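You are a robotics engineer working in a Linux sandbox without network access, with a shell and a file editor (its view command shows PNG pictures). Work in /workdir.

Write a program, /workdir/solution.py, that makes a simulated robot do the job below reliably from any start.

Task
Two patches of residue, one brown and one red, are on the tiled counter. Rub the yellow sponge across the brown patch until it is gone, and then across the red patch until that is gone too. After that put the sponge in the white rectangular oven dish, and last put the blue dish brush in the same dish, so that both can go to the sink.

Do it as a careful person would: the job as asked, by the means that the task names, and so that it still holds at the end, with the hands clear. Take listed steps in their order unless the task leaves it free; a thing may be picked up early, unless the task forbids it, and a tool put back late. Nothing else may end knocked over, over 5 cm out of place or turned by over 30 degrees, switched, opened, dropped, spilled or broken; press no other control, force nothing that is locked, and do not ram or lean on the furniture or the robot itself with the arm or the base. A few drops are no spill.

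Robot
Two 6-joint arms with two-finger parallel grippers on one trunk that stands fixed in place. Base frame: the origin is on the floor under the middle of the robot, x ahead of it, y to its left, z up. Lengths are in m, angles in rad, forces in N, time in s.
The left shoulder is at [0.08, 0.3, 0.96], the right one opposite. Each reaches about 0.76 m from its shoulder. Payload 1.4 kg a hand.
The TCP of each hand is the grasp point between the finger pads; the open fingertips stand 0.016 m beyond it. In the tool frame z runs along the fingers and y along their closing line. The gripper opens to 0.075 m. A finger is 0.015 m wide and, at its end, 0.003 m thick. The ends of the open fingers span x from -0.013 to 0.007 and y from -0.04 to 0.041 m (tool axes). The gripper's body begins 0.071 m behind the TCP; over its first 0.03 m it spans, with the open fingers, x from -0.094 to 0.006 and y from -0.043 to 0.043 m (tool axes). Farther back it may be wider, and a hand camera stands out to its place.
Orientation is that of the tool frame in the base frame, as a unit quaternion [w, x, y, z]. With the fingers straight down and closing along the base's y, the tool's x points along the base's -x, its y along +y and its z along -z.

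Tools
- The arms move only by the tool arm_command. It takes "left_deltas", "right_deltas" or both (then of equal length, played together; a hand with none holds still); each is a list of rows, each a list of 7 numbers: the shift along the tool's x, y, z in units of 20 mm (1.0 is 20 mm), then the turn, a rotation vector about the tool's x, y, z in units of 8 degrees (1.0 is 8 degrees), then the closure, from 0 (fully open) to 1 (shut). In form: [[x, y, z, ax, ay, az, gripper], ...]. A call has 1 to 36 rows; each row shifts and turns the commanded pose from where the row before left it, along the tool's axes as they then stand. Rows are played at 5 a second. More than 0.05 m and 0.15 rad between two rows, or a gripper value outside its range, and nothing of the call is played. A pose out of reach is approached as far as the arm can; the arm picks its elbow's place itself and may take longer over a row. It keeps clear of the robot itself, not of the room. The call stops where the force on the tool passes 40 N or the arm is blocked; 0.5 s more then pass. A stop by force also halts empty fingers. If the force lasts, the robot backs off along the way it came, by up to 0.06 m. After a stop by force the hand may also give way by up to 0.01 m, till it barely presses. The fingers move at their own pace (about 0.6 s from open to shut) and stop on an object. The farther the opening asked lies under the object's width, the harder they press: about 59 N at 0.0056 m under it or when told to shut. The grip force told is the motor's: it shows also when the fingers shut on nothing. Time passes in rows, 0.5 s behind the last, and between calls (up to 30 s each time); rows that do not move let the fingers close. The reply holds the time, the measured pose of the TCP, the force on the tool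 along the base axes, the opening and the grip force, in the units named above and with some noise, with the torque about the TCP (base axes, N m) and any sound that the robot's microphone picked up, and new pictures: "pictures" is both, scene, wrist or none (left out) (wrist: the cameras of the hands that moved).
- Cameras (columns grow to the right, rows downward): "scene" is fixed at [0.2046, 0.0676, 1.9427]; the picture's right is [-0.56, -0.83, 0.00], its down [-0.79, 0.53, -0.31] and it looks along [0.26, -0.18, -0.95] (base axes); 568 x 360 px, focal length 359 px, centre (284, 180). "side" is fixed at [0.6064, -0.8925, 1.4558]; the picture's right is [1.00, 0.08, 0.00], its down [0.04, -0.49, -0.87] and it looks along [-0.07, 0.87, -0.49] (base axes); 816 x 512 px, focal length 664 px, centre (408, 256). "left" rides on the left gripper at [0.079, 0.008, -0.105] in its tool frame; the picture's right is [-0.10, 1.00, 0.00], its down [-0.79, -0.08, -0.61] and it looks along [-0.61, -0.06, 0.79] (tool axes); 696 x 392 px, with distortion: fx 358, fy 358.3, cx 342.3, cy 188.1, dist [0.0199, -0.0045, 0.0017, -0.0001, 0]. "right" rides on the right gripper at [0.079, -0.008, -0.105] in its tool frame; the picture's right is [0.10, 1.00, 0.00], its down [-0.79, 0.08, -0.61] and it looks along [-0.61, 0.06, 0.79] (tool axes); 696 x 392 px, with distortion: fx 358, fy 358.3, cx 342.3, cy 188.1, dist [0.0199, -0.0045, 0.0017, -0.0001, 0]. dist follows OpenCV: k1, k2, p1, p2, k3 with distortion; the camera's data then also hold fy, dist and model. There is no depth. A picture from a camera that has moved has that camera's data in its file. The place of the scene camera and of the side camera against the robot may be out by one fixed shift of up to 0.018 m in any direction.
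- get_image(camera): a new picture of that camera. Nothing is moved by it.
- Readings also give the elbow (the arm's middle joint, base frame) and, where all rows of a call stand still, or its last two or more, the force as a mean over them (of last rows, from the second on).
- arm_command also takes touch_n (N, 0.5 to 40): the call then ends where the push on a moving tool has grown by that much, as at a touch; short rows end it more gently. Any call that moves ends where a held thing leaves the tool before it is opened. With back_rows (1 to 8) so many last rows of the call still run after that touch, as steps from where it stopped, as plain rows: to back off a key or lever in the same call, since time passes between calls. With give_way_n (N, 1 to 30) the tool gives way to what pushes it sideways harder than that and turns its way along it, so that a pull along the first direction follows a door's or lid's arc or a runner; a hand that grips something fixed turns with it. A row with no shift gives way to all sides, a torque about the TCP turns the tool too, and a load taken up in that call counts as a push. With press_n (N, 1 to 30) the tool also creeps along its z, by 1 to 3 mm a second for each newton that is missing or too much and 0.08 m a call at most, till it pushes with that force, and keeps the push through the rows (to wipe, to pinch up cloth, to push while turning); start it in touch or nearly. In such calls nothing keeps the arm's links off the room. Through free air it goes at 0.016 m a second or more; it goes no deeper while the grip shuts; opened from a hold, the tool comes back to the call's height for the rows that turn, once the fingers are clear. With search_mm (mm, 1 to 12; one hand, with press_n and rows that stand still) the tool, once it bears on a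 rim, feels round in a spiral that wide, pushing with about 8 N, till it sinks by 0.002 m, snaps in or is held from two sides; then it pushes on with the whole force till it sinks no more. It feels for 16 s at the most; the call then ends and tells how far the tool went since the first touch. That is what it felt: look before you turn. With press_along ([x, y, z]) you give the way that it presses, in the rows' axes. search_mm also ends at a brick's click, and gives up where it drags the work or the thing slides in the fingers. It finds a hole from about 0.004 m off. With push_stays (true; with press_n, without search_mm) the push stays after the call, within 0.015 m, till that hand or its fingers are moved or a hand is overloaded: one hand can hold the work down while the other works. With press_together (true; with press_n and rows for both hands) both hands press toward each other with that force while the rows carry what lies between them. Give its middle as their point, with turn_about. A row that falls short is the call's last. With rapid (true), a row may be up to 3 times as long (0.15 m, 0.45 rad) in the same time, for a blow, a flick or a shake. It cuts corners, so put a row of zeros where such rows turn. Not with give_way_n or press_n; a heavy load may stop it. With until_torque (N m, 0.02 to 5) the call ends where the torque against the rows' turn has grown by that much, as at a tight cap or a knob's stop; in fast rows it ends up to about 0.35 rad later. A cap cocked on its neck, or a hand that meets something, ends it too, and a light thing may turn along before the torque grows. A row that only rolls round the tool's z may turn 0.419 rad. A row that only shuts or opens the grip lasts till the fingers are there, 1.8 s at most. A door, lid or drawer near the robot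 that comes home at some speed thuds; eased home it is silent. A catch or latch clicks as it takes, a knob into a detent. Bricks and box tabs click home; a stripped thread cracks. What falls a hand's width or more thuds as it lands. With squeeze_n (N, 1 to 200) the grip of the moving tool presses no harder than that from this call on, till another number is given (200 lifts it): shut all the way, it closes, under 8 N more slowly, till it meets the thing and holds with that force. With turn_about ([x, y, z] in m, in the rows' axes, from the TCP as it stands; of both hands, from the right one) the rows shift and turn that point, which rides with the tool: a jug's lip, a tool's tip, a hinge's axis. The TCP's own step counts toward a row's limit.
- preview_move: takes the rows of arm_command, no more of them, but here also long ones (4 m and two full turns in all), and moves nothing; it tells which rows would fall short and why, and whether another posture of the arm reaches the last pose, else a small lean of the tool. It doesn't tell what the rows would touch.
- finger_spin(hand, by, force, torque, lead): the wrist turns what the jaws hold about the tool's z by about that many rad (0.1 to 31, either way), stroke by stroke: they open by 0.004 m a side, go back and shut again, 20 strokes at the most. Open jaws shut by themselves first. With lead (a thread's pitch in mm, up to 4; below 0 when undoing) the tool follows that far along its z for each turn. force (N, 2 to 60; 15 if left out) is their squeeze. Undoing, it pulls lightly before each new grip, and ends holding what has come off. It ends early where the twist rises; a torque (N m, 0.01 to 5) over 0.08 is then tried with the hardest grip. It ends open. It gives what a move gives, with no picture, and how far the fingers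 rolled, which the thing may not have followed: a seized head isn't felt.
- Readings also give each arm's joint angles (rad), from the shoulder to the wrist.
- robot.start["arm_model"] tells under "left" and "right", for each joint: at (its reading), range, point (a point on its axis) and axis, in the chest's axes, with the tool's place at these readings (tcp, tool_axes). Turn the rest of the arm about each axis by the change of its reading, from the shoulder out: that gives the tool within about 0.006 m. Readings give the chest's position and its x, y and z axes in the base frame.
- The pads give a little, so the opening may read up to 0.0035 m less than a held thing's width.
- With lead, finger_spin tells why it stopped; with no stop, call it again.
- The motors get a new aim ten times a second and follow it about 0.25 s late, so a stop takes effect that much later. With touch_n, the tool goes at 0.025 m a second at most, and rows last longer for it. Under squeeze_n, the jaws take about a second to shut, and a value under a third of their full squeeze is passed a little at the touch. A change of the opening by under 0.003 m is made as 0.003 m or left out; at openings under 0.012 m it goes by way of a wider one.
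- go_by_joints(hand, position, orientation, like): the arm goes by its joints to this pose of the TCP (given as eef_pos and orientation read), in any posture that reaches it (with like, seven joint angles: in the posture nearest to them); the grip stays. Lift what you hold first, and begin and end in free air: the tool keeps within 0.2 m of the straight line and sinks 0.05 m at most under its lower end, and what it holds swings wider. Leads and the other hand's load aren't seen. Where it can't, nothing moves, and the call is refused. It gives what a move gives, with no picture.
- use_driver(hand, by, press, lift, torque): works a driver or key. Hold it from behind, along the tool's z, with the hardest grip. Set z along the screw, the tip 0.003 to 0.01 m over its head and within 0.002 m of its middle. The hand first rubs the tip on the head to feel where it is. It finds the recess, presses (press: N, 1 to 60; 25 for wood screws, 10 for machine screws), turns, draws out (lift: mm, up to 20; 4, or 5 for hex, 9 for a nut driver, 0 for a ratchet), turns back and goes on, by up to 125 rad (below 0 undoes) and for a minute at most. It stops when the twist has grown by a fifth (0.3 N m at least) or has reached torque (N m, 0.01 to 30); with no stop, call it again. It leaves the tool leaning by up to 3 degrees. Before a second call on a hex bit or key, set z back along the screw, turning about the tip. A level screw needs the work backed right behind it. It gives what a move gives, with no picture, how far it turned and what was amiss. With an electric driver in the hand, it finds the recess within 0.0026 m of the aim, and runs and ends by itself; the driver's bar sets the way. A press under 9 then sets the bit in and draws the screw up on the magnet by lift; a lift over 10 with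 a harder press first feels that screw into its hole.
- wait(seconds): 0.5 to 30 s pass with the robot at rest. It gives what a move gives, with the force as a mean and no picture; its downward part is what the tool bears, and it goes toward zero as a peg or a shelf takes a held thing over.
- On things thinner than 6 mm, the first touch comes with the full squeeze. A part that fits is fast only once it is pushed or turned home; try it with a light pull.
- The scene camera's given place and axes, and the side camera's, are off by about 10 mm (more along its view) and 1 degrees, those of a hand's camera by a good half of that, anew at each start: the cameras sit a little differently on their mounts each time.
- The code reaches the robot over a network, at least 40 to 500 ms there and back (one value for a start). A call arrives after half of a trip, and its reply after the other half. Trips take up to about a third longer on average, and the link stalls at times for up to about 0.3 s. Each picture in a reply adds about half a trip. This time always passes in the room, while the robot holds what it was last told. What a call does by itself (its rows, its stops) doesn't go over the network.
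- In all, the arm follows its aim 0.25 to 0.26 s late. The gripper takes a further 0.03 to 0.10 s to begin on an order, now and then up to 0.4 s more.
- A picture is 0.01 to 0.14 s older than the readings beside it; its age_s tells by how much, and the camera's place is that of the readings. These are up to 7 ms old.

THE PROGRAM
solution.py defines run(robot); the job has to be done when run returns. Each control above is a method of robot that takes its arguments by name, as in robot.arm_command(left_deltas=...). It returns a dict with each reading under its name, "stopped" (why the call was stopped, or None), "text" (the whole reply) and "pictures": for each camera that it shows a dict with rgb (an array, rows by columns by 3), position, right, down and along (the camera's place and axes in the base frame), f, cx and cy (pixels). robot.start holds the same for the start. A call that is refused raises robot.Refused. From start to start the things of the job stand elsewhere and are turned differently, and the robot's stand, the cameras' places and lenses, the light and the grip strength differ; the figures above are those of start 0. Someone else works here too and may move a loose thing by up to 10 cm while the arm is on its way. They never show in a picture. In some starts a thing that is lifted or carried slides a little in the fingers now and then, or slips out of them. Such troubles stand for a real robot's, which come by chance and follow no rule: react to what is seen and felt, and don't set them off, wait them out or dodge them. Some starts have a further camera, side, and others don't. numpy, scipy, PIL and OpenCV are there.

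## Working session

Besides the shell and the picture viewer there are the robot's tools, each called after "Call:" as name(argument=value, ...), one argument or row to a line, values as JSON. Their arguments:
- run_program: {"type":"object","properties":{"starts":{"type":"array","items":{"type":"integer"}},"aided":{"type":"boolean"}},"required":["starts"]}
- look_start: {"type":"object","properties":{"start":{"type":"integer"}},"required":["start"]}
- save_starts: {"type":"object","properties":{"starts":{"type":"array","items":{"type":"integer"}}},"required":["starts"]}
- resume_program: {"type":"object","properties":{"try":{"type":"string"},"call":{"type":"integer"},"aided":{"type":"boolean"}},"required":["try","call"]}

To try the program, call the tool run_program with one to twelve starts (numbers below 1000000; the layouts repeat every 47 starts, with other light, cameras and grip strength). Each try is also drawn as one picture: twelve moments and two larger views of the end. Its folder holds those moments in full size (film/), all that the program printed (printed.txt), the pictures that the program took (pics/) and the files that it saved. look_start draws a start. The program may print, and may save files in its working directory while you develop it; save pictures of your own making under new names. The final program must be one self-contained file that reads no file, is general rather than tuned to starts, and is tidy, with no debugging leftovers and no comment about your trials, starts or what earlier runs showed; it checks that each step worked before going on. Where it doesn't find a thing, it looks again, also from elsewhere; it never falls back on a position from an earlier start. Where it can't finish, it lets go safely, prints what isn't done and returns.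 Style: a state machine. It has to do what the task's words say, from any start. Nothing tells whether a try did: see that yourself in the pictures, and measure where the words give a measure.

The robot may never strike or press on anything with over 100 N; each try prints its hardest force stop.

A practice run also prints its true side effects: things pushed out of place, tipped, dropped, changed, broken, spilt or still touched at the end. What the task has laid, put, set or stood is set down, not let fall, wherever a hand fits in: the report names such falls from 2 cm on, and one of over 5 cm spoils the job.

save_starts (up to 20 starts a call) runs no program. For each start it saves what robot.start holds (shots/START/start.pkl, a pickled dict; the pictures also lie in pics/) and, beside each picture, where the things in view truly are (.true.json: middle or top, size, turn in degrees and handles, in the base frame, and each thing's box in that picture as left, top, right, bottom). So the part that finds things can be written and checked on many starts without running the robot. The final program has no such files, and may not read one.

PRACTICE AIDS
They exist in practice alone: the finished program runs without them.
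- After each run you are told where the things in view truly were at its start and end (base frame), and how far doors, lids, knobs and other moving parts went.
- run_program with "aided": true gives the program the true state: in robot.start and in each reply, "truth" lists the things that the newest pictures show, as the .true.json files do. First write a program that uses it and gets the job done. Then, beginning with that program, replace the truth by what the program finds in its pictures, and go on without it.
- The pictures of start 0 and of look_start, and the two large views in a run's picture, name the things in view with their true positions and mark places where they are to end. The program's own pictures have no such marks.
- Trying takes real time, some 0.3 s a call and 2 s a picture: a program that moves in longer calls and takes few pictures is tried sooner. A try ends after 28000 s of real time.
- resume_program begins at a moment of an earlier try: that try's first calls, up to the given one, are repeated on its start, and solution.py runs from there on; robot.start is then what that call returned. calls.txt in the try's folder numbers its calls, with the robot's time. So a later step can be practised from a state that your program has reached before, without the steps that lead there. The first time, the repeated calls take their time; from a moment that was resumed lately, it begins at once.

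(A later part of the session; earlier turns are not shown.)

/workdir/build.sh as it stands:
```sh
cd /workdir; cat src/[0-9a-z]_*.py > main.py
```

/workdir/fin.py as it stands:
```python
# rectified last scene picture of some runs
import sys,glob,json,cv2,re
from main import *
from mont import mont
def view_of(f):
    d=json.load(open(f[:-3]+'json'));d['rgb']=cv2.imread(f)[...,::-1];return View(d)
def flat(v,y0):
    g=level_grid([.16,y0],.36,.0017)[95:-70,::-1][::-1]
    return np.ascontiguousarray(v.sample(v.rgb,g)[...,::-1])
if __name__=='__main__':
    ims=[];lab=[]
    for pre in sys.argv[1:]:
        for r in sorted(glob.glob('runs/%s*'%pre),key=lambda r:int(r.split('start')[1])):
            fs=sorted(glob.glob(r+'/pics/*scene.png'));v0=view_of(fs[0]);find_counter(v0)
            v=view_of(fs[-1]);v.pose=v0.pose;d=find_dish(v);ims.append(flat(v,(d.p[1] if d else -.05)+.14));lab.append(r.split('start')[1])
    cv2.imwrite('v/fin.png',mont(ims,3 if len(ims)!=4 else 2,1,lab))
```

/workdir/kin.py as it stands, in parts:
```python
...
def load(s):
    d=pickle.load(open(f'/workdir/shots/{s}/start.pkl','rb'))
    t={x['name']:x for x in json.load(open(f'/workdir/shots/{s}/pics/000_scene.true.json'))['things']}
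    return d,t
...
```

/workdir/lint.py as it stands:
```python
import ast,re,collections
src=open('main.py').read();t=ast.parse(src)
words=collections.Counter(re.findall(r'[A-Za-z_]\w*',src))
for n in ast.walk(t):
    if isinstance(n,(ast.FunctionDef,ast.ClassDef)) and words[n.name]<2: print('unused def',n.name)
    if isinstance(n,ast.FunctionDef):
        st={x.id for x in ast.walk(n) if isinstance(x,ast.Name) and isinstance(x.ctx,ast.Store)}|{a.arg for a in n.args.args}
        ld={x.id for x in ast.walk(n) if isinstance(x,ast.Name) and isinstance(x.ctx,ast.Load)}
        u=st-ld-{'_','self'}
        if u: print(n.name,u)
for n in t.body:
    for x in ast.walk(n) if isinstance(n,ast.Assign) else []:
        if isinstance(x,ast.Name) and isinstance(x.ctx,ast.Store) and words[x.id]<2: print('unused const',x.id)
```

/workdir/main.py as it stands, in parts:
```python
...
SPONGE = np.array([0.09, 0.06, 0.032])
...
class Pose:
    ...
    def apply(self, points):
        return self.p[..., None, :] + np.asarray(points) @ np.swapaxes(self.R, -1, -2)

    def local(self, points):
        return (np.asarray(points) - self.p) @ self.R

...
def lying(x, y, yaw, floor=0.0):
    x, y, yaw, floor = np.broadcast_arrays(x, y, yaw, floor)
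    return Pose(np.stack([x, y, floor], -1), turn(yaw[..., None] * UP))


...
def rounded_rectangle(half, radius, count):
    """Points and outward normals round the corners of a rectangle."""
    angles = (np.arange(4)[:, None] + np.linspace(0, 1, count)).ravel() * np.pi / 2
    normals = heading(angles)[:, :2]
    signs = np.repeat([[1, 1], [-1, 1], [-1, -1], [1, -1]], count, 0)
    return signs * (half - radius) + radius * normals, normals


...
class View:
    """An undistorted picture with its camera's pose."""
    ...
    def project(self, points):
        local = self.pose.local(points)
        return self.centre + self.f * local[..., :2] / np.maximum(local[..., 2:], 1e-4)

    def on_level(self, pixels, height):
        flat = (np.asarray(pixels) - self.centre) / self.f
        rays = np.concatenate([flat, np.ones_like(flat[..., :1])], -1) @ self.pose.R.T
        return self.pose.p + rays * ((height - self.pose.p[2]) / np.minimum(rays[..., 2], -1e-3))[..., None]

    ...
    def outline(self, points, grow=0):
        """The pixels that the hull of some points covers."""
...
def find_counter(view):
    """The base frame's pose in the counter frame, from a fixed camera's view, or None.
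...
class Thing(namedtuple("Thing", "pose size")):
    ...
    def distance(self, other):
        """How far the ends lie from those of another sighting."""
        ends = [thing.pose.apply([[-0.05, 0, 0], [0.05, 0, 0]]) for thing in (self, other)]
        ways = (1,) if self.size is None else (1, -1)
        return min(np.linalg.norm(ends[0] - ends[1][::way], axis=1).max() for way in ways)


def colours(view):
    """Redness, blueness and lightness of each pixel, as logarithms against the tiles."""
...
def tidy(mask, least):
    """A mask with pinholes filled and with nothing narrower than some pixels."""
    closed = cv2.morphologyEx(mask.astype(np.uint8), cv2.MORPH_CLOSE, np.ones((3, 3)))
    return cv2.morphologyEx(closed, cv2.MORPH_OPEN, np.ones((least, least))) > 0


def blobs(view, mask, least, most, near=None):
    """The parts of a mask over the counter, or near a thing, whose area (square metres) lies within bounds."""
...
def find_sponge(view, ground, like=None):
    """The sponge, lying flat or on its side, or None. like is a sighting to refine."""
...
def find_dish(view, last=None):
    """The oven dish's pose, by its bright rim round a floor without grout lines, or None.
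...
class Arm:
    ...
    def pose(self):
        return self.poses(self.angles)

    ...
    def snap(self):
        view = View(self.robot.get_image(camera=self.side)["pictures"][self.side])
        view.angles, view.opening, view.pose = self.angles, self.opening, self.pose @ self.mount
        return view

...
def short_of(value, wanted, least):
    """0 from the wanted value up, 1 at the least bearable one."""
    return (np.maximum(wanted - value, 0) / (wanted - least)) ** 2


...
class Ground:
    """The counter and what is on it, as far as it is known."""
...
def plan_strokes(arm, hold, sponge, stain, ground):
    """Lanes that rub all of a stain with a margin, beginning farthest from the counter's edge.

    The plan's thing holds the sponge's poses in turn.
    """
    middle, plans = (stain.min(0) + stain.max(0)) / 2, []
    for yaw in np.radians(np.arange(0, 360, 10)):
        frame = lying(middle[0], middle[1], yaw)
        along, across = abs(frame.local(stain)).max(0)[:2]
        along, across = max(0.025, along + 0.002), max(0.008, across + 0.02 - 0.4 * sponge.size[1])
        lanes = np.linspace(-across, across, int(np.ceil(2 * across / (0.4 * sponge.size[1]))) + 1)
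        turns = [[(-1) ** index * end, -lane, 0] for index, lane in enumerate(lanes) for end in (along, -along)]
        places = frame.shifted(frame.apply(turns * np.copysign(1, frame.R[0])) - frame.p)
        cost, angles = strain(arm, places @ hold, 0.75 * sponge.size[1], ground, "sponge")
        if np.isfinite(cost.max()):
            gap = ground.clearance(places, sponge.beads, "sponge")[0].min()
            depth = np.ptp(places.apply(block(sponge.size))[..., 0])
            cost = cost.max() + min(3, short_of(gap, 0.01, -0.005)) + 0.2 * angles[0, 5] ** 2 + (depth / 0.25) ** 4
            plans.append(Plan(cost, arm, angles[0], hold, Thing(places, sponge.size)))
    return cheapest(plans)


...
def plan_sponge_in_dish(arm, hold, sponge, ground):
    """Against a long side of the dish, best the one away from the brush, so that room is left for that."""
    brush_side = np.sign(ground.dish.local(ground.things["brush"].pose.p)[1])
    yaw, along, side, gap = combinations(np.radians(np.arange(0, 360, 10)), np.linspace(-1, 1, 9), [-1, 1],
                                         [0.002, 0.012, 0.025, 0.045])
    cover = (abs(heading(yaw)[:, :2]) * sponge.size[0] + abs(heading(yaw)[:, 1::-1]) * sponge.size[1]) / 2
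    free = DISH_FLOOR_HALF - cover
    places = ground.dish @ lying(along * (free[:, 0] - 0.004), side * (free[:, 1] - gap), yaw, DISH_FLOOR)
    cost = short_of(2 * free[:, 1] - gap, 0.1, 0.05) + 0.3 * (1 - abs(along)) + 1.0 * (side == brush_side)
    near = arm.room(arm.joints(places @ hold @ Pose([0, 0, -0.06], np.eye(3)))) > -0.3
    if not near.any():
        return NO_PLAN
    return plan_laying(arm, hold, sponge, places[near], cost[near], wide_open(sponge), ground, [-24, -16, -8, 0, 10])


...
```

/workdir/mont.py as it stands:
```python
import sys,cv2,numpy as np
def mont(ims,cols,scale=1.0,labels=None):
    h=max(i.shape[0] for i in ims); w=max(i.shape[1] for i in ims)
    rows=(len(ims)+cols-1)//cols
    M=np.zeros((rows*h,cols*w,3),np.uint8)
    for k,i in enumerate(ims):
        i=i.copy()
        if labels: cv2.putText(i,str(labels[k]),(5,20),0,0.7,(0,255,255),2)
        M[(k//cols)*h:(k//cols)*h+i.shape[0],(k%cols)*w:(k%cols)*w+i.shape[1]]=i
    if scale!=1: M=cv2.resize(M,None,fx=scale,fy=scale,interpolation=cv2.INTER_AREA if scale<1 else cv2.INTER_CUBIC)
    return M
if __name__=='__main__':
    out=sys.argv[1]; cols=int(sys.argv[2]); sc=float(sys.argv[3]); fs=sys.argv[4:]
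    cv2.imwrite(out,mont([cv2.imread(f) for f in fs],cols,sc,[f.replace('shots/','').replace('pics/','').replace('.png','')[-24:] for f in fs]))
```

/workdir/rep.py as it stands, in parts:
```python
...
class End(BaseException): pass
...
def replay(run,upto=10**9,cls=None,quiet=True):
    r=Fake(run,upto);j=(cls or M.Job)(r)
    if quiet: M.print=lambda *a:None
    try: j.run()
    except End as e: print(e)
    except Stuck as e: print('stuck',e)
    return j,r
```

```bash
cd /workdir && sed -n 1,162p src/b_find.py; sed -n 1,200p src/a_view.py | sed -n '/^class View/,/^def /p'; cat closeup.py | head -40
```

```text
# --------------------------------------------------------------------------
# Finding the things
# --------------------------------------------------------------------------

CLOSE_UP = 0.29  # from how far a hand's camera shows a single drop


def brush_beads(count):
    """The blue part of the brush as balls (x, y, z, radius), from its handle to its head."""
    along = np.linspace(BRUSH_SPINE[0, 0], BRUSH_SPINE[0, -1], count)
    return np.column_stack([along, 0 * along] + [np.interp(along, BRUSH_SPINE[0], row) for row in BRUSH_SPINE[1:]])


def sponge_beads(size):
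    radius = size.min() / 2
    x, y, z = combinations(*(np.linspace(radius, full - radius, int(full / 0.025) + 1) for full in size))
    return np.column_stack([x - size[0] / 2, y - size[1] / 2, z, np.full(len(x), radius)])


class Thing(namedtuple("Thing", "pose size")):
    """The sponge, with its size as it lies, or the brush, with no size."""

    @property
    def name(self):
        return "brush" if self.size is None else "sponge"

    @property
    def beads(self):
        return np.vstack([brush_beads(16), BRISTLES]) if self.size is None else sponge_beads(self.size)

    @property
    def hull(self):
        if self.size is None:
            return self.pose.apply(block(np.array([0.25, 0.05, 0.045])))
        return self.pose.apply(block(self.size))

    def distance(self, other):
        """How far the ends lie from those of another sighting."""
        ends = [thing.pose.apply([[-0.05, 0, 0], [0.05, 0, 0]]) for thing in (self, other)]
        ways = (1,) if self.size is None else (1, -1)
        return min(np.linalg.norm(ends[0] - ends[1][::way], axis=1).max() for way in ways)


def colours(view):
    """Redness, blueness and lightness of each pixel, as logarithms against the tiles."""
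    logs = np.log(cv2.GaussianBlur(view.rgb.astype(np.float32), (0, 0), 0.6) + 4)
    tones = np.dstack([logs[..., 0] - logs[..., 1], logs[..., 2] - logs[..., 1], logs[..., 1]])
    grid = level_grid([0.2, view.on_level(view.centre, 0.0)[1].clip(-0.2, 0.3)], 0.45, 0.008)
    samples = view.sample(tones, grid)[view.sees(grid) & (abs(grid[..., 0] - 0.18) < 0.17)]
    if len(samples) < 50:
        samples = tones[view.usable][::50]
    return np.moveaxis(tones - np.median(samples, 0), -1, 0)


def tidy(mask, least):
    """A mask with pinholes filled and with nothing narrower than some pixels."""
    closed = cv2.morphologyEx(mask.astype(np.uint8), cv2.MORPH_CLOSE, np.ones((3, 3)))
    return cv2.morphologyEx(closed, cv2.MORPH_OPEN, np.ones((least, least))) > 0


def blobs(view, mask, least, most, near=None):
    """The parts of a mask over the counter, or near a thing, whose area (square metres) lies within bounds."""
    _, labels, stats, middles = cv2.connectedComponentsWithStats((mask & view.usable).astype(np.uint8))
    places = view.on_level(middles, 0.01)
    areas = stats[:, cv2.CC_STAT_AREA] * (view.pose.local(places)[:, 2] / view.f) ** 2
    good = (areas > least) & (areas < most) & (places[:, 0] > -0.04) & (places[:, 0] < 0.55)
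    if near is None:
        good &= np.linalg.norm(places - view.pose.p, axis=1) < 3 * view.pose.p[2]
    else:
        good &= np.linalg.norm(places - near.pose.p, axis=1) < 0.13
    return [labels == index for index in np.flatnonzero(good) if index > 0]


def fit_shape(view, mask, blob, gap, ground, settle, like):
    """Fit a shape's outline to one blob of a mask. Returns how well they overlap and the shape's pose.

    gap(pose, pixels) is the distance of pixels from the outline, below 0 inside it.
    settle(pose) is how the shape comes to rest at a level pose; like is a pose to begin with.
    """
    points = view.on_level(view.pixels[blob], 0.02)
    usable = view.usable & (mask | ~ground.walls_before(view, points.mean(0)))
    inner = cv2.erode(usable.astype(np.uint8), np.ones((5, 5)), borderValue=0) > 0
    pixels = view.pixels[blob & inner & (cv2.erode(blob.astype(np.uint8), np.ones((3, 3))) == 0)]
    if len(pixels) < 12:
        return 0.0, None
    pixels = pixels[::max(1, len(pixels) // 150)]
    low, high = pixels.min(0).astype(int), pixels.max(0).astype(int)
    pad, stride = 2 * (high - low).max(), max(1, (high - low).max() // 40)
    window = tuple(slice(max(0, low[i] - pad), high[i] + pad, stride) for i in (1, 0))
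    around, coloured, seen = (image[window][usable[window]] for image in (view.pixels, mask, blob))

    def fit(place):
        rest = lying(0, 0, 0) if like is None else lying(*place).inverse() @ like
        for _ in range(3):
            place = least_squares(lambda a: gap(lying(*a) @ rest, pixels) + 0.5, place, loss="soft_l1",
                                  x_scale=[0.01, 0.01, 0.2], max_nfev=25).x
            before, rest = rest, lying(*place).inverse() @ settle(lying(*place))
            if np.linalg.norm(rest.p - before.p) < 0.002:
                break
        pose = lying(*place) @ rest
        drawn = gap(pose, around) < 0
        return (drawn & coloured).sum() / max(1, (drawn | seen).sum()), pose

    if like is not None:
        return fit([*like.p[:2], yaw_of(like)])
    x, y = np.linalg.eigh(np.cov(points[:, :2].T))[1][:, 1]
    fits = (fit([*points.mean(0)[:2], np.arctan2(y, x) + extra]) for extra in np.radians([0, 60, 120, 180]))
    overlap, pose = max(fits, key=lambda found: found[0])
    in_view = view.sees(pose.apply([[-0.04, 0, 0.02], [0, 0, 0.02], [0.04, 0, 0.02]])[None]).sum() >= 2
    return overlap * in_view, pose


def find_sponge(view, ground, like=None):
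    """The sponge, lying flat or on its side, or None. like is a sighting to refine."""
    red, blue, _ = colours(view)
    on_trim = view.on_level(view.pixels, 0.0)[..., 0] < 0.005
    least = np.where(on_trim, 0.2, 0.12)
    if like is not None:
        least[view.outline(like.hull, 4) & ~on_trim] = 0.06  # seen at a slant, the top looks pale
    mask = tidy((-(red + blue) / 2 > least) & (red < 0.02 - 0.35 * blue), 5)
    yellow = (blue < -0.36) & (red > -0.08)

    def gap_of(corners):
        def gap(pose, pixels):
            spots = view.project(pose.apply(corners))
            hull = spots[cv2.convexHull(spots.astype(np.float32), returnPoints=False).ravel()]
            along = np.roll(hull, -1, 0) - hull
            normals = along[:, ::-1] * [1, -1] / (np.linalg.norm(along, axis=1)[:, None] + 1e-9)
            return (pixels @ normals.T - (hull * normals).sum(1)).max(1)
        return gap

    best = (0.7, None)
    for blob in blobs(view, mask, 0.0012, 0.012, like):
        sizes = [SPONGE, SPONGE[[0, 2, 1]]][:1 + (yellow[blob].mean() > 0.25)] if like is None else [like.size]
        for size, odds in zip(sizes, (1.0, 0.95)):
            overlap, pose = fit_shape(view, mask, blob, gap_of(block(size)), ground, ground.under, like and like.pose)
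            if overlap * odds > best[0]:
                best = (overlap * odds, Thing(pose, size))
    return best[1]


def find_brush(view, ground, like=None):
    """The brush, with x from its handle to its head, or None. like is a sighting to refine."""
    red, blue, _ = colours(view)
    mask = tidy((blue - red > 0.38) & (blue > 0.2), 1)
    beads, shape = brush_beads(45), Thing(None, None).beads

    def gap(pose, pixels):
        middles = pose.apply(beads[:, :3])
        radii = beads[:, 3] * view.f / np.maximum(view.pose.local(middles)[:, 2], 0.02)
        return (np.linalg.norm(pixels[:, None] - view.project(middles), axis=2) - radii).min(1)

    def settle(flat):
        return ground.rest(chain(flat), shape)[0]

    best = (0.55, None)
    for blob in blobs(view, mask, 0.0008, 0.011, like):
        overlap, pose = fit_shape(view, mask, blob, gap, ground, settle, like and like.pose)
        if overlap > best[0]:
            best = (overlap, Thing(pose, None))
    return best[1]

class View:
    """An undistorted picture with its camera's pose."""

    def __init__(self, picture):
        self.f = picture["f"]
        self.centre = np.array([picture["cx"], picture["cy"]]) - 0.5
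        self.rgb = np.ascontiguousarray(picture["rgb"], dtype=np.uint8)
        if "dist" in picture:
            lens = np.array([[self.f, 0, self.centre[0]], [0, picture["fy"], self.centre[1]], [0, 0, 1]])
            ideal = np.array([[self.f, 0, self.centre[0]], [0, self.f, self.centre[1]], [0, 0, 1]])
            maps = cv2.initUndistortRectifyMap(lens, np.array(picture["dist"], float), None, ideal,
                                               self.rgb.shape[1::-1], cv2.CV_32FC1)
            self.rgb = cv2.remap(self.rgb, *maps, cv2.INTER_LINEAR, borderMode=cv2.BORDER_REPLICATE)
        axes = np.column_stack([picture["right"], picture["down"], picture["along"]])
        self.given = Pose(picture["position"], turn(turn_of(axes)))
        self.pose = self.given
        self.usable = np.ones(self.rgb.shape[:2], bool)
        self.pixels = np.moveaxis(np.indices(self.usable.shape)[::-1], 0, -1).astype(float)

    def project(self, points):
        local = self.pose.local(points)
        return self.centre + self.f * local[..., :2] / np.maximum(local[..., 2:], 1e-4)

    def on_level(self, pixels, height):
        flat = (np.asarray(pixels) - self.centre) / self.f
        rays = np.concatenate([flat, np.ones_like(flat[..., :1])], -1) @ self.pose.R.T
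        return self.pose.p + rays * ((height - self.pose.p[2]) / np.minimum(rays[..., 2], -1e-3))[..., None]

    def sample(self, image, points, outside=0):
        """Values of a picture-sized array where the points (rows x columns x 3) show."""
        pixels = np.clip(self.project(points), -1e4, 1e4).astype(np.float32)
        return cv2.remap(image, pixels[..., 0], pixels[..., 1], cv2.INTER_LINEAR, borderValue=outside)

    def outline(self, points, grow=0):
        """The pixels that the hull of some points covers."""
        mask = np.zeros(self.rgb.shape[:2], np.uint8)
        ahead = points[self.pose.local(points)[:, 2] > 0.01]
        if len(ahead) > 2:
            hull = cv2.convexHull(np.clip(self.project(ahead), -2e4, 2e4).round().astype(np.int32))
            cv2.fillConvexPoly(mask, hull, 1)
        return cv2.dilate(mask, np.ones((2 * grow + 1,) * 2, np.uint8)) > 0

    def sees(self, points):
        return self.sample(self.usable.astype(np.float32), points) > 0.99


def level_grid(middle, half, step, height=0.0):
# dev: after a finished try, photograph the wiped ground with a hand camera
import main as M
from main import *
class R:
    def __init__(s,r):
        s.r=r;s.Refused=r.Refused;s.start=dict(r.wait(seconds=.5));s.start['pictures']={c:r.get_image(camera=c)['pictures'][c] for c in('scene','left','right')}
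    def __getattr__(s,n): return getattr(s.r,n)
def run(robot):
    j=Job(R(robot));j.survey();v=j.overview();j.locate_things(v)
    d=j.ground.dish.p;y=TILE*np.round((d[1]+.37)/TILE)
    red=np.array([.148,y+.005,0]);brown=np.array([.035,y-.145,0])
    arm=min(j.uncalibrated,key=lambda a:np.linalg.norm(a.foot-red));j.learn_errors(arm);ims=[]
    for t in(red,brown):
        sw=np.arctan2(*(t-arm.foot)[1::-1])
        for lean in(.1,.2,.3,.4,.5):
            q=arm.joints(Pose(t-(.035+.25*lean)*heading(sw)+.09*UP,hand_axes(sw,lean)))
            if arm.room(q)>.1: break
        j.travel(arm,q);w=arm.snap();arm.register(w,j.ground.hulls())
        im=w.sample(w.rgb,level_grid(t,.1,.0005)[::-1,::-1]);ims.append(im[...,::-1])
    cv2.imwrite('close.png',np.hstack(ims))
```

```bash
cd /workdir && cat rep.py; sed -n 1,40p t35.py
```

```text
import pickle,sys
import harness as H
import main as M
from main import *
class End(BaseException): pass
class Fake:
    class Refused(Exception): pass
    def __init__(s,run,upto=10**9):
        s.L=pickle.load(open(f'runs/{run}/log.pkl','rb'));s.start=s.L[0][2];s.i=0;s.upto=upto
    def __getattr__(s,n):
        def g(**k):
            s.i+=1
            if s.i>=len(s.L) or s.i>s.upto: raise End('end %d'%s.i)
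            if s.L[s.i][0]!=n or s.L[s.i][1].get('camera')!=k.get('camera'): raise End('diverged at %d %s %s'%(s.i,n,s.L[s.i][0]))
            return s.L[s.i][2]
        return g
def replay(run,upto=10**9,cls=None,quiet=True):
    r=Fake(run,upto);j=(cls or M.Job)(r)
    if quiet: M.print=lambda *a:None
    try: j.run()
    except End as e: print(e)
    except Stuck as e: print('stuck',e)
    return j,r
# zoom on the patches through a run
import sys,glob
from fin import *
r=sys.argv[1];cam=sys.argv[2] if len(sys.argv)>2 else 'scene'
fs=sorted(glob.glob(r+'/pics/*scene.png'));v0=view_of(fs[0]);find_counter(v0);g=Ground()
v=view_of(fs[2]);v.pose=v0.pose;g.dish=find_dish(v);sp=find_sponge(v,g)
P={c:find_patch(v,c,sp.pose.p) for c in('brown','red')};mid=(P['brown'].mean(0)+P['red'].mean(0))/2
ims=[];lab=[]
for f in fs[2:]:
    v=view_of(f);v.pose=v0.pose
    gr=level_grid(mid,.16,.001)[::-1,::-1];im=np.ascontiguousarray(v.sample(v.rgb,gr)[...,::-1])
    o=[]
    for c,p in P.items():
        m=(p.min(0)+p.max(0))/2;rad=min(.09,np.linalg.norm(p-m,axis=1).max()+.025);st,sh=find_stains(v,m,rad);o.append('%s %d r%.0f'%(c,len(st),rad*1000))
        cv2.circle(im,(int(160-(m[1]-mid[1])*1000),int(160-(m[0]-mid[0])*1000)),int(rad*1000),(255,255,0),1)
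    print(f[-13:-10],o);ims.append(im);lab.append(f[-13:-10])
cv2.imwrite('v/a.png',mont(ims,4,1,lab))
```

```bash
cd /workdir && cat > t41.py <<'E'
import sys,glob,pickle
from rep import *
out=[]
class J(M.Job):
    def look_closely(s,arm,thing):
        views=[];snap=arm.snap
        def sn(): v=snap();views.append(v);return v
        arm.snap=sn
        r=super().look_closely(arm,thing);del arm.snap
        tr={t['name']:t for t in s.robot.L[s.robot.i][2].get('truth',[])}
        if thing.name=='sponge': out.append(dict(run=s.tag,side=arm.side,view=views[0],thing=thing,seen=r,hand=arm.pose,mount=arm.mount,read=arm.read,truth=tr,start=s.robot.start['truth'],ground=pickle.loads(pickle.dumps(s.ground)),state=sys._getframe(2).f_code.co_name))
        return r
    def lift(s): raise End('lift')
for d in sys.argv[2:]:
    J.tag=d[5:];replay(d[5:],cls=J)
pickle.dump(out,open(sys.argv[1],'wb'))
E
(python3 t41.py c0.pkl runs/036_start14[3-8] runs/031_start275 runs/027_start26[0-2] >/dev/null & python3 t41.py c1.pkl runs/036_start149 runs/036_start15* runs/031_start276 runs/027_start26[3-6] > /dev/null; wait); ls -la c0.pkl c1.pkl
```

```text
-rw-r--r-- 1 agent agent 219103799 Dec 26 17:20 c0.pkl
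-rw-r--r-- 1 agent agent 246536718 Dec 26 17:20 c1.pkl
```

```bash
cd /workdir && cat > t42.py <<'E'
import pickle
from main import *
from mont import mont
np.set_printoptions(precision=1,suppress=True,linewidth=200)
D=pickle.load(open('c0.pkl','rb'))+pickle.load(open('c1.pkl','rb'))
ims=[];lab=[]
for d in D:
    if d['state']!='reach_for' or d['seen'] is None: continue
    v=d['view'];im=cv2.resize(v.rgb[...,::-1],None,fx=2,fy=2,interpolation=cv2.INTER_CUBIC)
    seen=find_sponge(v,d['ground'],d['thing'])
    if seen is None: continue
    for th,c in((d['thing'],(255,0,0)),(seen,(0,0,255))):
        h=cv2.convexHull(((v.project(th.hull)+.25)*2*16).round().astype(np.int32));cv2.polylines(im,[h],True,c,1,cv2.LINE_AA,4)
    ims.append(im[:420,380:980]);lab.append(d['run']+d['side'][0]+str((d['thing'].pose.local(seen.pose.p)*1000)[:2]))
cv2.imwrite('v/a.png',mont(ims[:9],3,1,lab[:9]))
E
python3 t42.py
```

```text
(no output)
```

View /workdir/v/a.png

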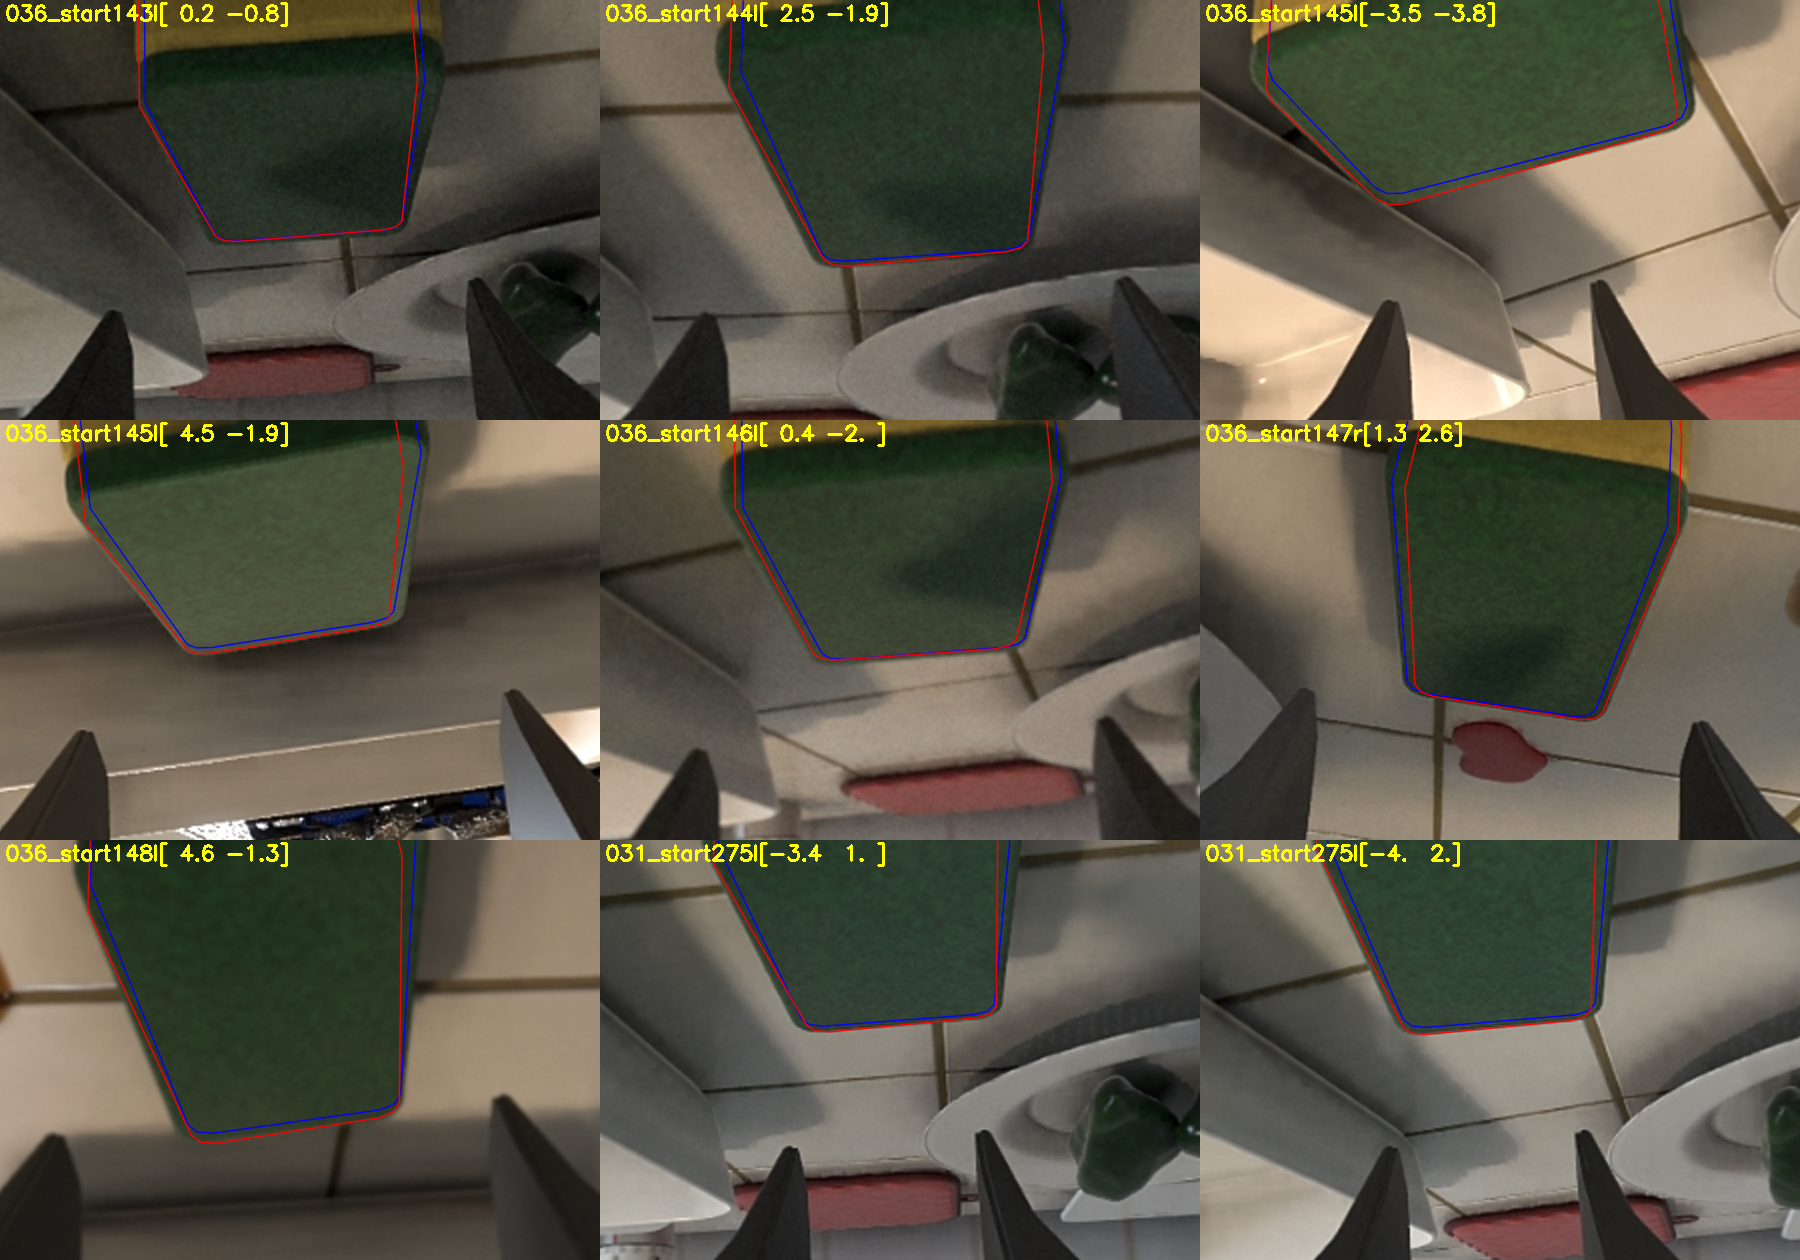

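```bash
cd /workdir && sed -n '/^def block/,/^$/p' src/*.py; grep -n "block(" src/*.py | cut -c1-170; grep -n "SPONGE\b" src/*.py | cut -c1-170; python3 - <<'E'
import json,glob
f=sorted(glob.glob('/workdir/shots/*/pics/*scene.true.json'))[0]
for t in json.load(open(f)) if isinstance(json.load(open(f)),list) else json.load(open(f)).get('things',[]):
    if t['name']=='sponge': print(t)
E
```

```text
def block(size):
    """Points on the edges of a box with rounded corners that lies on the origin."""
    ring = rounded_rectangle(size[:2] / 2, 0.006, 3)[0]
    return np.array([[x, y, z] for x, y in ring for z in (0.001, size[2] - 0.001)])

src/a_view.py:96:def block(size):
src/b_find.py:34:            return self.pose.apply(block(np.array([0.25, 0.05, 0.045])))
src/b_find.py:35:        return self.pose.apply(block(self.size))
src/b_find.py:136:            overlap, pose = fit_shape(view, mask, blob, gap_of(block(size)), ground, ground.under, like and like.pose)
src/d_plan.py:38:            hulls.append(self.dish.apply(block(np.append(2 * DISH_HALF + [0.03, 0], DISH_HEIGHT))))
src/d_plan.py:215:            depth = np.ptp(places.apply(block(sponge.size))[..., 0])
src/0_head.py:23:SPONGE = np.array([0.09, 0.06, 0.032])
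src/b_find.py:134:        sizes = [SPONGE, SPONGE[[0, 2, 1]]][:1 + (yellow[blob].mean() > 0.25)] if like is None else [like.size]
{'name': 'sponge', 'centre': [0.531, 0.105, 0.928], 'corners': [[0.569, 0.067, 0.929], [0.552, 0.155, 0.941], [0.493, 0.143, 0.929], [0.51, 0.055, 0.915]], 'top_z': 0.944, 'box': [199, 192, 237, 229]}
```

```bash
cd /workdir && cat > t43.py <<'E'
import pickle
from main import *
import main as M
np.set_printoptions(precision=1,suppress=True,linewidth=200)
D=pickle.load(open('c0.pkl','rb'))+pickle.load(open('c1.pkl','rb'))
def edge(v,like):
    red,blue,_=colours(v);on_trim=v.on_level(v.pixels,0.)[...,0]<.005;least=np.where(on_trim,.2,.12)
    least[v.outline(like.hull,4)&~on_trim]=.06
    mask=tidy((-(red+blue)/2>least)&(red<.02-.35*blue),5)
    b=blobs(v,mask,.0012,.012,like);b=max(b,key=lambda m:(m&v.outline(like.hull)).sum())
    inner=cv2.erode(v.usable.astype(np.uint8),np.ones((5,5)),borderValue=0)>0
    p=v.pixels[b&inner&(cv2.erode(b.astype(np.uint8),np.ones((3,3)))==0)];return p[::max(1,len(p)//150)]
def gap(v,corners,pose,pixels):
    spots=v.project(pose.apply(corners));hull=spots[cv2.convexHull(spots.astype(np.float32),returnPoints=False).ravel()]
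    along=np.roll(hull,-1,0)-hull;n=along[:,::-1]*[1,-1]/(np.linalg.norm(along,axis=1)[:,None]+1e-9)
    return (pixels@n.T-(hull*n).sum(1)).max(1)
def blk(size,r=.006):
    ring=rounded_rectangle(size[:2]/2,r,3)[0];return np.array([[x,y,z] for x,y in ring for z in(.001,size[2]-.001)])
S=[]
for d in D:
    if d['seen'] is None or d['thing'].size[1]<.05 or d['thing'].pose.p[2]>0: continue
    S.append((d,edge(d['view'],d['thing'])))
print(len(S))
pickle.dump([(dict(d,view=None,ground=None),d['view'].pose,d['view'].centre,d['view'].f,p) for d,p in S],open('e.pkl','wb'))
for d,p in S[:40]:
    th=d['thing']
    def res(a):
        size=SPONGE+np.array([a[3],a[4],0])/1000
        return np.append(gap(d['view'],blk(size),th.pose@lying(a[0]/1000,a[1]/1000,np.radians(a[2])),p)+.5,[a[3]*.3,a[0]*.3])
    f=least_squares(res,np.zeros(5),loss='soft_l1',diff_step=None,x_scale=1)
    print(d['run'],d['side'][0],d['state'][:4],'old',(th.pose.local(d['seen'].pose.p)*1000)[1].round(1),'new',f.x,'med',np.median(abs(f.fun)).round(2))
E
python3 t43.py
```

```text
51
036_start143 l reac old -0.8 new [ 0.3  0.2 -1.4  7.4  5.1] med 0.45
036_start143 l take old -0.1 new [ 0.3  1.6 -2.5  8.2  4.7] med 0.4
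036_start144 l reac old -1.9 new [ 0.6 -1.1  0.3  6.5  4.7] med 0.34
036_start144 l take old -0.8 new [ 1.2  0.4 -1.8  6.   4.7] med 0.42
036_start145 l reac old -3.8 new [-1.2 -1.4  1.4  5.7  5.1] med 0.51
036_start145 l reac old -1.9 new [ 3.2 -0.3  0.6 10.   4.7] med 0.42
036_start145 l take old -1.3 new [ 6.   1.  -1.1  8.5  6.7] med 0.48
036_start146 l reac old -2.0 new [-0.4 -1.3 -0.4  6.4  4. ] med 0.45
036_start146 l take old -0.6 new [ 0.8 -0.   0.3  7.   4.5] med 0.35
036_start147 r reac old 2.6 new [-0.6  0.8 -0.1  6.1  4.6] med 0.32
036_start147 r take old -1.1 new [-0.7 -1.7  0.4  6.3  4.6] med 0.37
036_start148 l reac old -1.3 new [ 1.7 -0.5 -1.2  6.2  4.5] med 0.4
036_start148 l take old -1.6 new [ 2.1  0.4 -2.4  5.6  4.8] med 0.4
031_start275 l reac old 1.0 new [-1.3  0.3 -0.3  4.1  5.2] med 0.25
031_start275 l reac old 2.0 new [-3.1  0.4 -0.2  1.2  5.3] med 0.33
031_start275 l reac old -2.2 new [ 0.5 -0.7 -0.9  6.9  5.2] med 0.35
031_start275 l take old 1.5 new [ 1.   1.3 -1.7  6.8  5.5] med 0.31
027_start260 l reac old 4.9 new [ 0.2  2.3 -0.9  4.7  5.6] med 0.37
027_start260 l reac old -3.0 new [-0.1 -1.4 -0.1  7.   4.8] med 0.46
027_start260 l take old 0.4 new [ 0.6  1.3 -0.9  6.   5.1] med 0.49
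027_start261 l reac old -1.6 new [-0.3 -0.9  0.   5.7  4.8] med 0.33
027_start261 l take old 2.4 new [-0.4  1.  -2.1  6.5  4.7] med 0.33
027_start262 l reac old -1.7 new [ 2.5 -0.4  0.4  7.5  5. ] med 0.45
027_start262 l take old 1.2 new [ 2.1  0.9 -1.9  7.2  4.8] med 0.39
036_start149 l reac old -3.0 new [-0.6 -0.6 -0.8  4.6  4.9] med 0.4
036_start149 l reac old -2.0 new [ 1.8 -0.4 -0.1  7.6  4.8] med 0.35
036_start149 l take old 0.2 new [ 1.1  1.4 -0.7  6.9  4.4] med 0.34
036_start150 l reac old 2.5 new [-1.6  1.5  0.2  4.2  6.3] med 0.45
036_start150 l reac old -3.6 new [ 0.6 -1.8  0.7  7.3  4.9] med 0.46
036_start150 l take old 0.4 new [ 0.6  0.7 -1.5  5.7  4.7] med 0.4
036_start151 l reac old -2.4 new [ 1.6 -0.7 -0.   5.8  4.4] med 0.31
036_start151 l take old -0.7 new [ 1.7  1.1 -0.3  6.4  4.6] med 0.47
036_start152 l reac old -2.1 new [ 2.2 -0.4 -0.2  3.7  4.7] med 0.35
036_start152 l take old -0.2 new [ 1.3  1.6 -1.3  7.7  4.4] med 0.36
036_start153 l reac old -2.5 new [ 1.  -1.  -0.4  6.4  4.7] med 0.37
036_start153 l take old 2.9 new [ 1.3  0.7 -1.3  5.9  4.9] med 0.37
036_start154 l reac old -1.0 new [-1.8 -0.6 -0.8  5.4  4.1] med 0.48
036_start154 l reac old -0.3 new [ 2.6 -0.5 -0.4  5.7  4.6] med 0.34
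036_start154 l take old 1.1 new [2.2 0.  3.  7.1 4.4] med 0.39
031_start276 l reac old -3.1 new [ 0.4 -1.6  0.9  7.3  4.7] med 0.33
```

```bash
cd /workdir && cat > t44.py <<'E'
import pickle
from main import *
np.set_printoptions(precision=1,suppress=True,linewidth=200)
S=pickle.load(open('e.pkl','rb'))
def gap(cam,c,f,corners,pose,pixels):
    l=cam.local(pose.apply(corners));spots=c+f*l[:,:2]/l[:,2:];hull=spots[cv2.convexHull(spots.astype(np.float32),returnPoints=False).ravel()]
    along=np.roll(hull,-1,0)-hull;n=along[:,::-1]*[1,-1]/(np.linalg.norm(along,axis=1)[:,None]+1e-9)
    return (pixels@n.T-(hull*n).sum(1)).max(1)
def blk(size,r=.006):
    ring=rounded_rectangle(size[:2]/2,r,3)[0];return np.array([[x,y,z] for x,y in ring for z in(.001,size[2]-.001)])
for ext in([0,0,0],[4,4,0],[4,4,1],[4,4,2],[4,4,-1],[6,4.7,0],[5,5,0],[4,3,2],[3,3,3]):
    size=SPONGE+np.array(ext)/1000;o=[]
    for d,cam,c,f,p in S:
        th=d['thing']
        fit=least_squares(lambda a:gap(cam,c,f,blk(size),th.pose@lying(a[0]/1000,a[1]/1000,np.radians(a[2])),p)+.5,np.zeros(3),loss='soft_l1')
        s=np.sign(th.pose.R[:,0]@d['hand'].R[:,2])
        o.append([np.median(abs(fit.fun)),fit.x[0]*s,fit.x[1]*s*(1 if d['side']=='left' else -1),fit.x[2],d['state']=='reach_for'])
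    o=np.array(o);o=o[o[:,-1]>0];print(ext,'med %.2f'%o[:,0].mean(),'mean',o[:,1:4].mean(0),'sd',o[:,1:4].std(0))
E
python3 t44.py
```

```text
[0, 0, 0] med 2.25 mean [ 2.1 -1.7  0.6] sd [1.7 1.6 2.3]
[4, 4, 0] med 0.74 mean [ 1.1 -0.8  0.1] sd [1.1 0.9 0.8]
[4, 4, 1] med 0.48 mean [-0.5 -0.6  0. ] sd [1.  0.6 0.7]
[4, 4, 2] med 0.65 mean [-1.9 -0.4  0.1] sd [1.1 0.9 0.7]
[4, 4, -1] med 1.10 mean [ 2.8 -1.   0.1] sd [1.4 1.5 1.1]
[6, 4.7, 0] med 0.48 mean [ 0.9 -0.8 -0. ] sd [1.  0.8 0.6]
[5, 5, 0] med 0.50 mean [ 1.2 -0.7  0. ] sd [1.1 0.8 0.7]
[4, 3, 2] med 0.52 mean [-2.3 -0.5  0.1] sd [1.3 0.8 0.6]
[3, 3, 3] med 0.58 mean [-3.6 -0.3  0.1] sd [1.5 1.4 0.7]
```

```bash
cd /workdir && python3 - <<'E'
import pickle
log=pickle.load(open('runs/031_start276/log.pkl','rb'))
last=None
for i,(n,k,r) in enumerate(log):
    for t in r.get('truth',[]):
        if t['name']=='dish brush' and t['centre']!=last: last=t['centre'];print(i,last,end='; ')
E
echo; grep -n "close\|show" runs/031_start276/notes.txt | cut -c1-150; grep -n "size\[" src/*.py | cut -c1-190
```

```text
0 [0.572, -0.346, 0.932]; 72 [0.523, -0.334, 0.932]; 73 [0.518, -0.332, 0.932]; 74 [0.485, -0.327, 0.932]; 87 [0.485, -0.326, 0.932]; 90 [0.485, -0.326, 0.953]; 92 [0.536, -0.173, 1.024]; 94 [0.54, -0.172, 0.959]; 95 [0.541, -0.171, 0.938]; 96 [0.542, -0.171, 0.938]; 
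14: 25  52.9  close [164. 205.   0.] -2 -> [164. 202.   0.] -1
16: 27  54.6  close [164. 202.   0.] -1 -> [164. 202.   0.] -2
52: 74 154.2  close [ 189. -288.    0.] 17 -> None
53: 74 154.2 TAKE: the brush doesn't show where it lay
63: 80 167.4  close [ 101. -269.    0.] 17 -> [ 101. -268.    0.] 17
65: 83 170.0  close [ 101. -268.    0.] 17 -> [ 101. -268.    0.] 18
src/a_view.py:98:    ring = rounded_rectangle(size[:2] / 2, 0.006, 3)[0]
src/a_view.py:99:    return np.array([[x, y, z] for x, y in ring for z in (0.001, size[2] - 0.001)])
src/b_find.py:17:    return np.column_stack([x - size[0] / 2, y - size[1] / 2, z, np.full(len(x), radius)])
src/d_plan.py:85:            return joint_gap(rectangle_gap(local, thing.size[:2] / 2, 0.005), local[..., 2] - thing.size[2])
src/d_plan.py:104:            on_sponge = rectangle_gap(sponge.pose.local(points), sponge.size[:2] / 2, 0.005) < radius / 2
src/d_plan.py:105:            top = np.maximum(top, on_sponge * (sponge.pose.p[2] + sponge.size[2]))
src/d_plan.py:115:        return rectangle_gap(poses.inverse().apply(self.patches["red"][::5]), sponge.size[:2] / 2, 0.005).min(1) > 0.025
src/d_plan.py:153:    return min(FULL_OPENING, sponge.size[1] + 0.04)
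src/d_plan.py:208:        along, across = max(0.025, along + 0.002), max(0.008, across + 0.02 - 0.4 * sponge.size[1])
src/d_plan.py:209:        lanes = np.linspace(-across, across, int(np.ceil(2 * across / (0.4 * sponge.size[1]))) + 1)
src/d_plan.py:212:        cost, angles = strain(arm, places @ hold, 0.75 * sponge.size[1], ground, "sponge")
src/d_plan.py:239:    cover = (abs(heading(yaw)[:, :2]) * sponge.size[0] + abs(heading(yaw)[:, 1::-1]) * sponge.size[1]) / 2
src/d_plan.py:278:    R, opening = hand_axes(yaw, lean), sponge.size[1] - 0.025
src/d_plan.py:279:    holds = Pose((sponge.size[2] - 0.005) * UP - R @ [0.004, 0, 0.016], R)
src/e_job.py:465:            arm.grip(0.75 * thing.size[1])
```

```bash
cd /workdir && python3 - <<'E'
def sub(f,a,b,n=1):
    s=open(f).read();assert s.count(a)==n,(f,a,s.count(a));open(f,'w').write(s.replace(a,b))
sub('src/0_head.py','SPONGE = np.array([0.09, 0.06, 0.032])','SPONGE = np.array([0.094, 0.064, 0.033])\nSPONGE_SQUEEZE = 0.7  # the share of its width that a grip leaves')
sub('src/d_plan.py','0.75 * sponge.size[1]','SPONGE_SQUEEZE * sponge.size[1]')
sub('src/e_job.py','0.75 * thing.size[1]','SPONGE_SQUEEZE * thing.size[1]')
sub('src/d_plan.py','''    middle, plans = (stain.min(0) + stain.max(0)) / 2, []
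''','''    middle, spacing, plans = (stain.min(0) + stain.max(0)) / 2, 0.375 * sponge.size[1], []
''')
sub('src/d_plan.py','across + 0.02 - 0.4 * sponge.size[1])','across + 0.02 - spacing)')
sub('src/d_plan.py','2 * across / (0.4 * sponge.size[1]))','2 * across / spacing)')
sub('src/d_plan.py','sponge.size[1] - 0.025','sponge.size[1] - 0.027')
sub('src/d_plan.py','(sponge.size[2] - 0.005)','(sponge.size[2] - 0.006)')
sub('src/d_plan.py','[0.002, 0.012, 0.025, 0.045]','[0.0, 0.01, 0.023, 0.043]')
sub('src/d_plan.py','free[:, 0] - 0.004','free[:, 0] - 0.002')
sub('src/d_plan.py','short_of(2 * free[:, 1] - gap, 0.1, 0.05)','short_of(2 * free[:, 1] - gap, 0.098, 0.048)')
E
sh build.sh; python3 lint.py | tail -3; cat > t45.py <<'E'
import glob,pickle,sys,json
import main as M, final_v2 as O
import numpy as np
np.set_printoptions(precision=1,suppress=True,linewidth=200)
res=[]
for d in sorted(glob.glob('shots/*'))[int(sys.argv[1])::2]:
    st=pickle.load(open(d+'/start.pkl','rb'));o=[]
    for X in(M,O):
        v=X.View(st['pictures']['scene']);base=X.find_counter(v);g=X.Ground();g.dish=X.find_dish(v)
        o.append(X.find_sponge(v,g))
    if o[0] is None or o[1] is None: print(d,[x is None for x in o]);continue
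    res.append(np.append(o[1].pose.local(o[0].pose.p)[:2]*1000,[o[0].distance(o[1])*1000,o[0].size[1]]))
res=np.array(res);print(len(res),abs(res).mean(0),abs(res).max(0),res[:,3].min())
E
ls shots | wc -l; python3 t45.py 0 & python3 t45.py 1; wait
```

```text
unused def set_aside
unused def stow
unused def recover
60
30 [0.2 0.2 0.7 0.1] [0.7 0.7 1.7 0.1] 0.064
30 [0.2 0.2 0.8 0.1] [0.9 0.8 2.1 0.1] 0.064
```

```bash
cd /workdir && cp main.py final_v3.py; : > modes.txt; rm -f c0.pkl c1.pkl; cp runs/020_start135/solution.py solution.py; df -h /workdir | tail -1
```

```text
/dev/vda        252G  6.1G   76G   8% /
```

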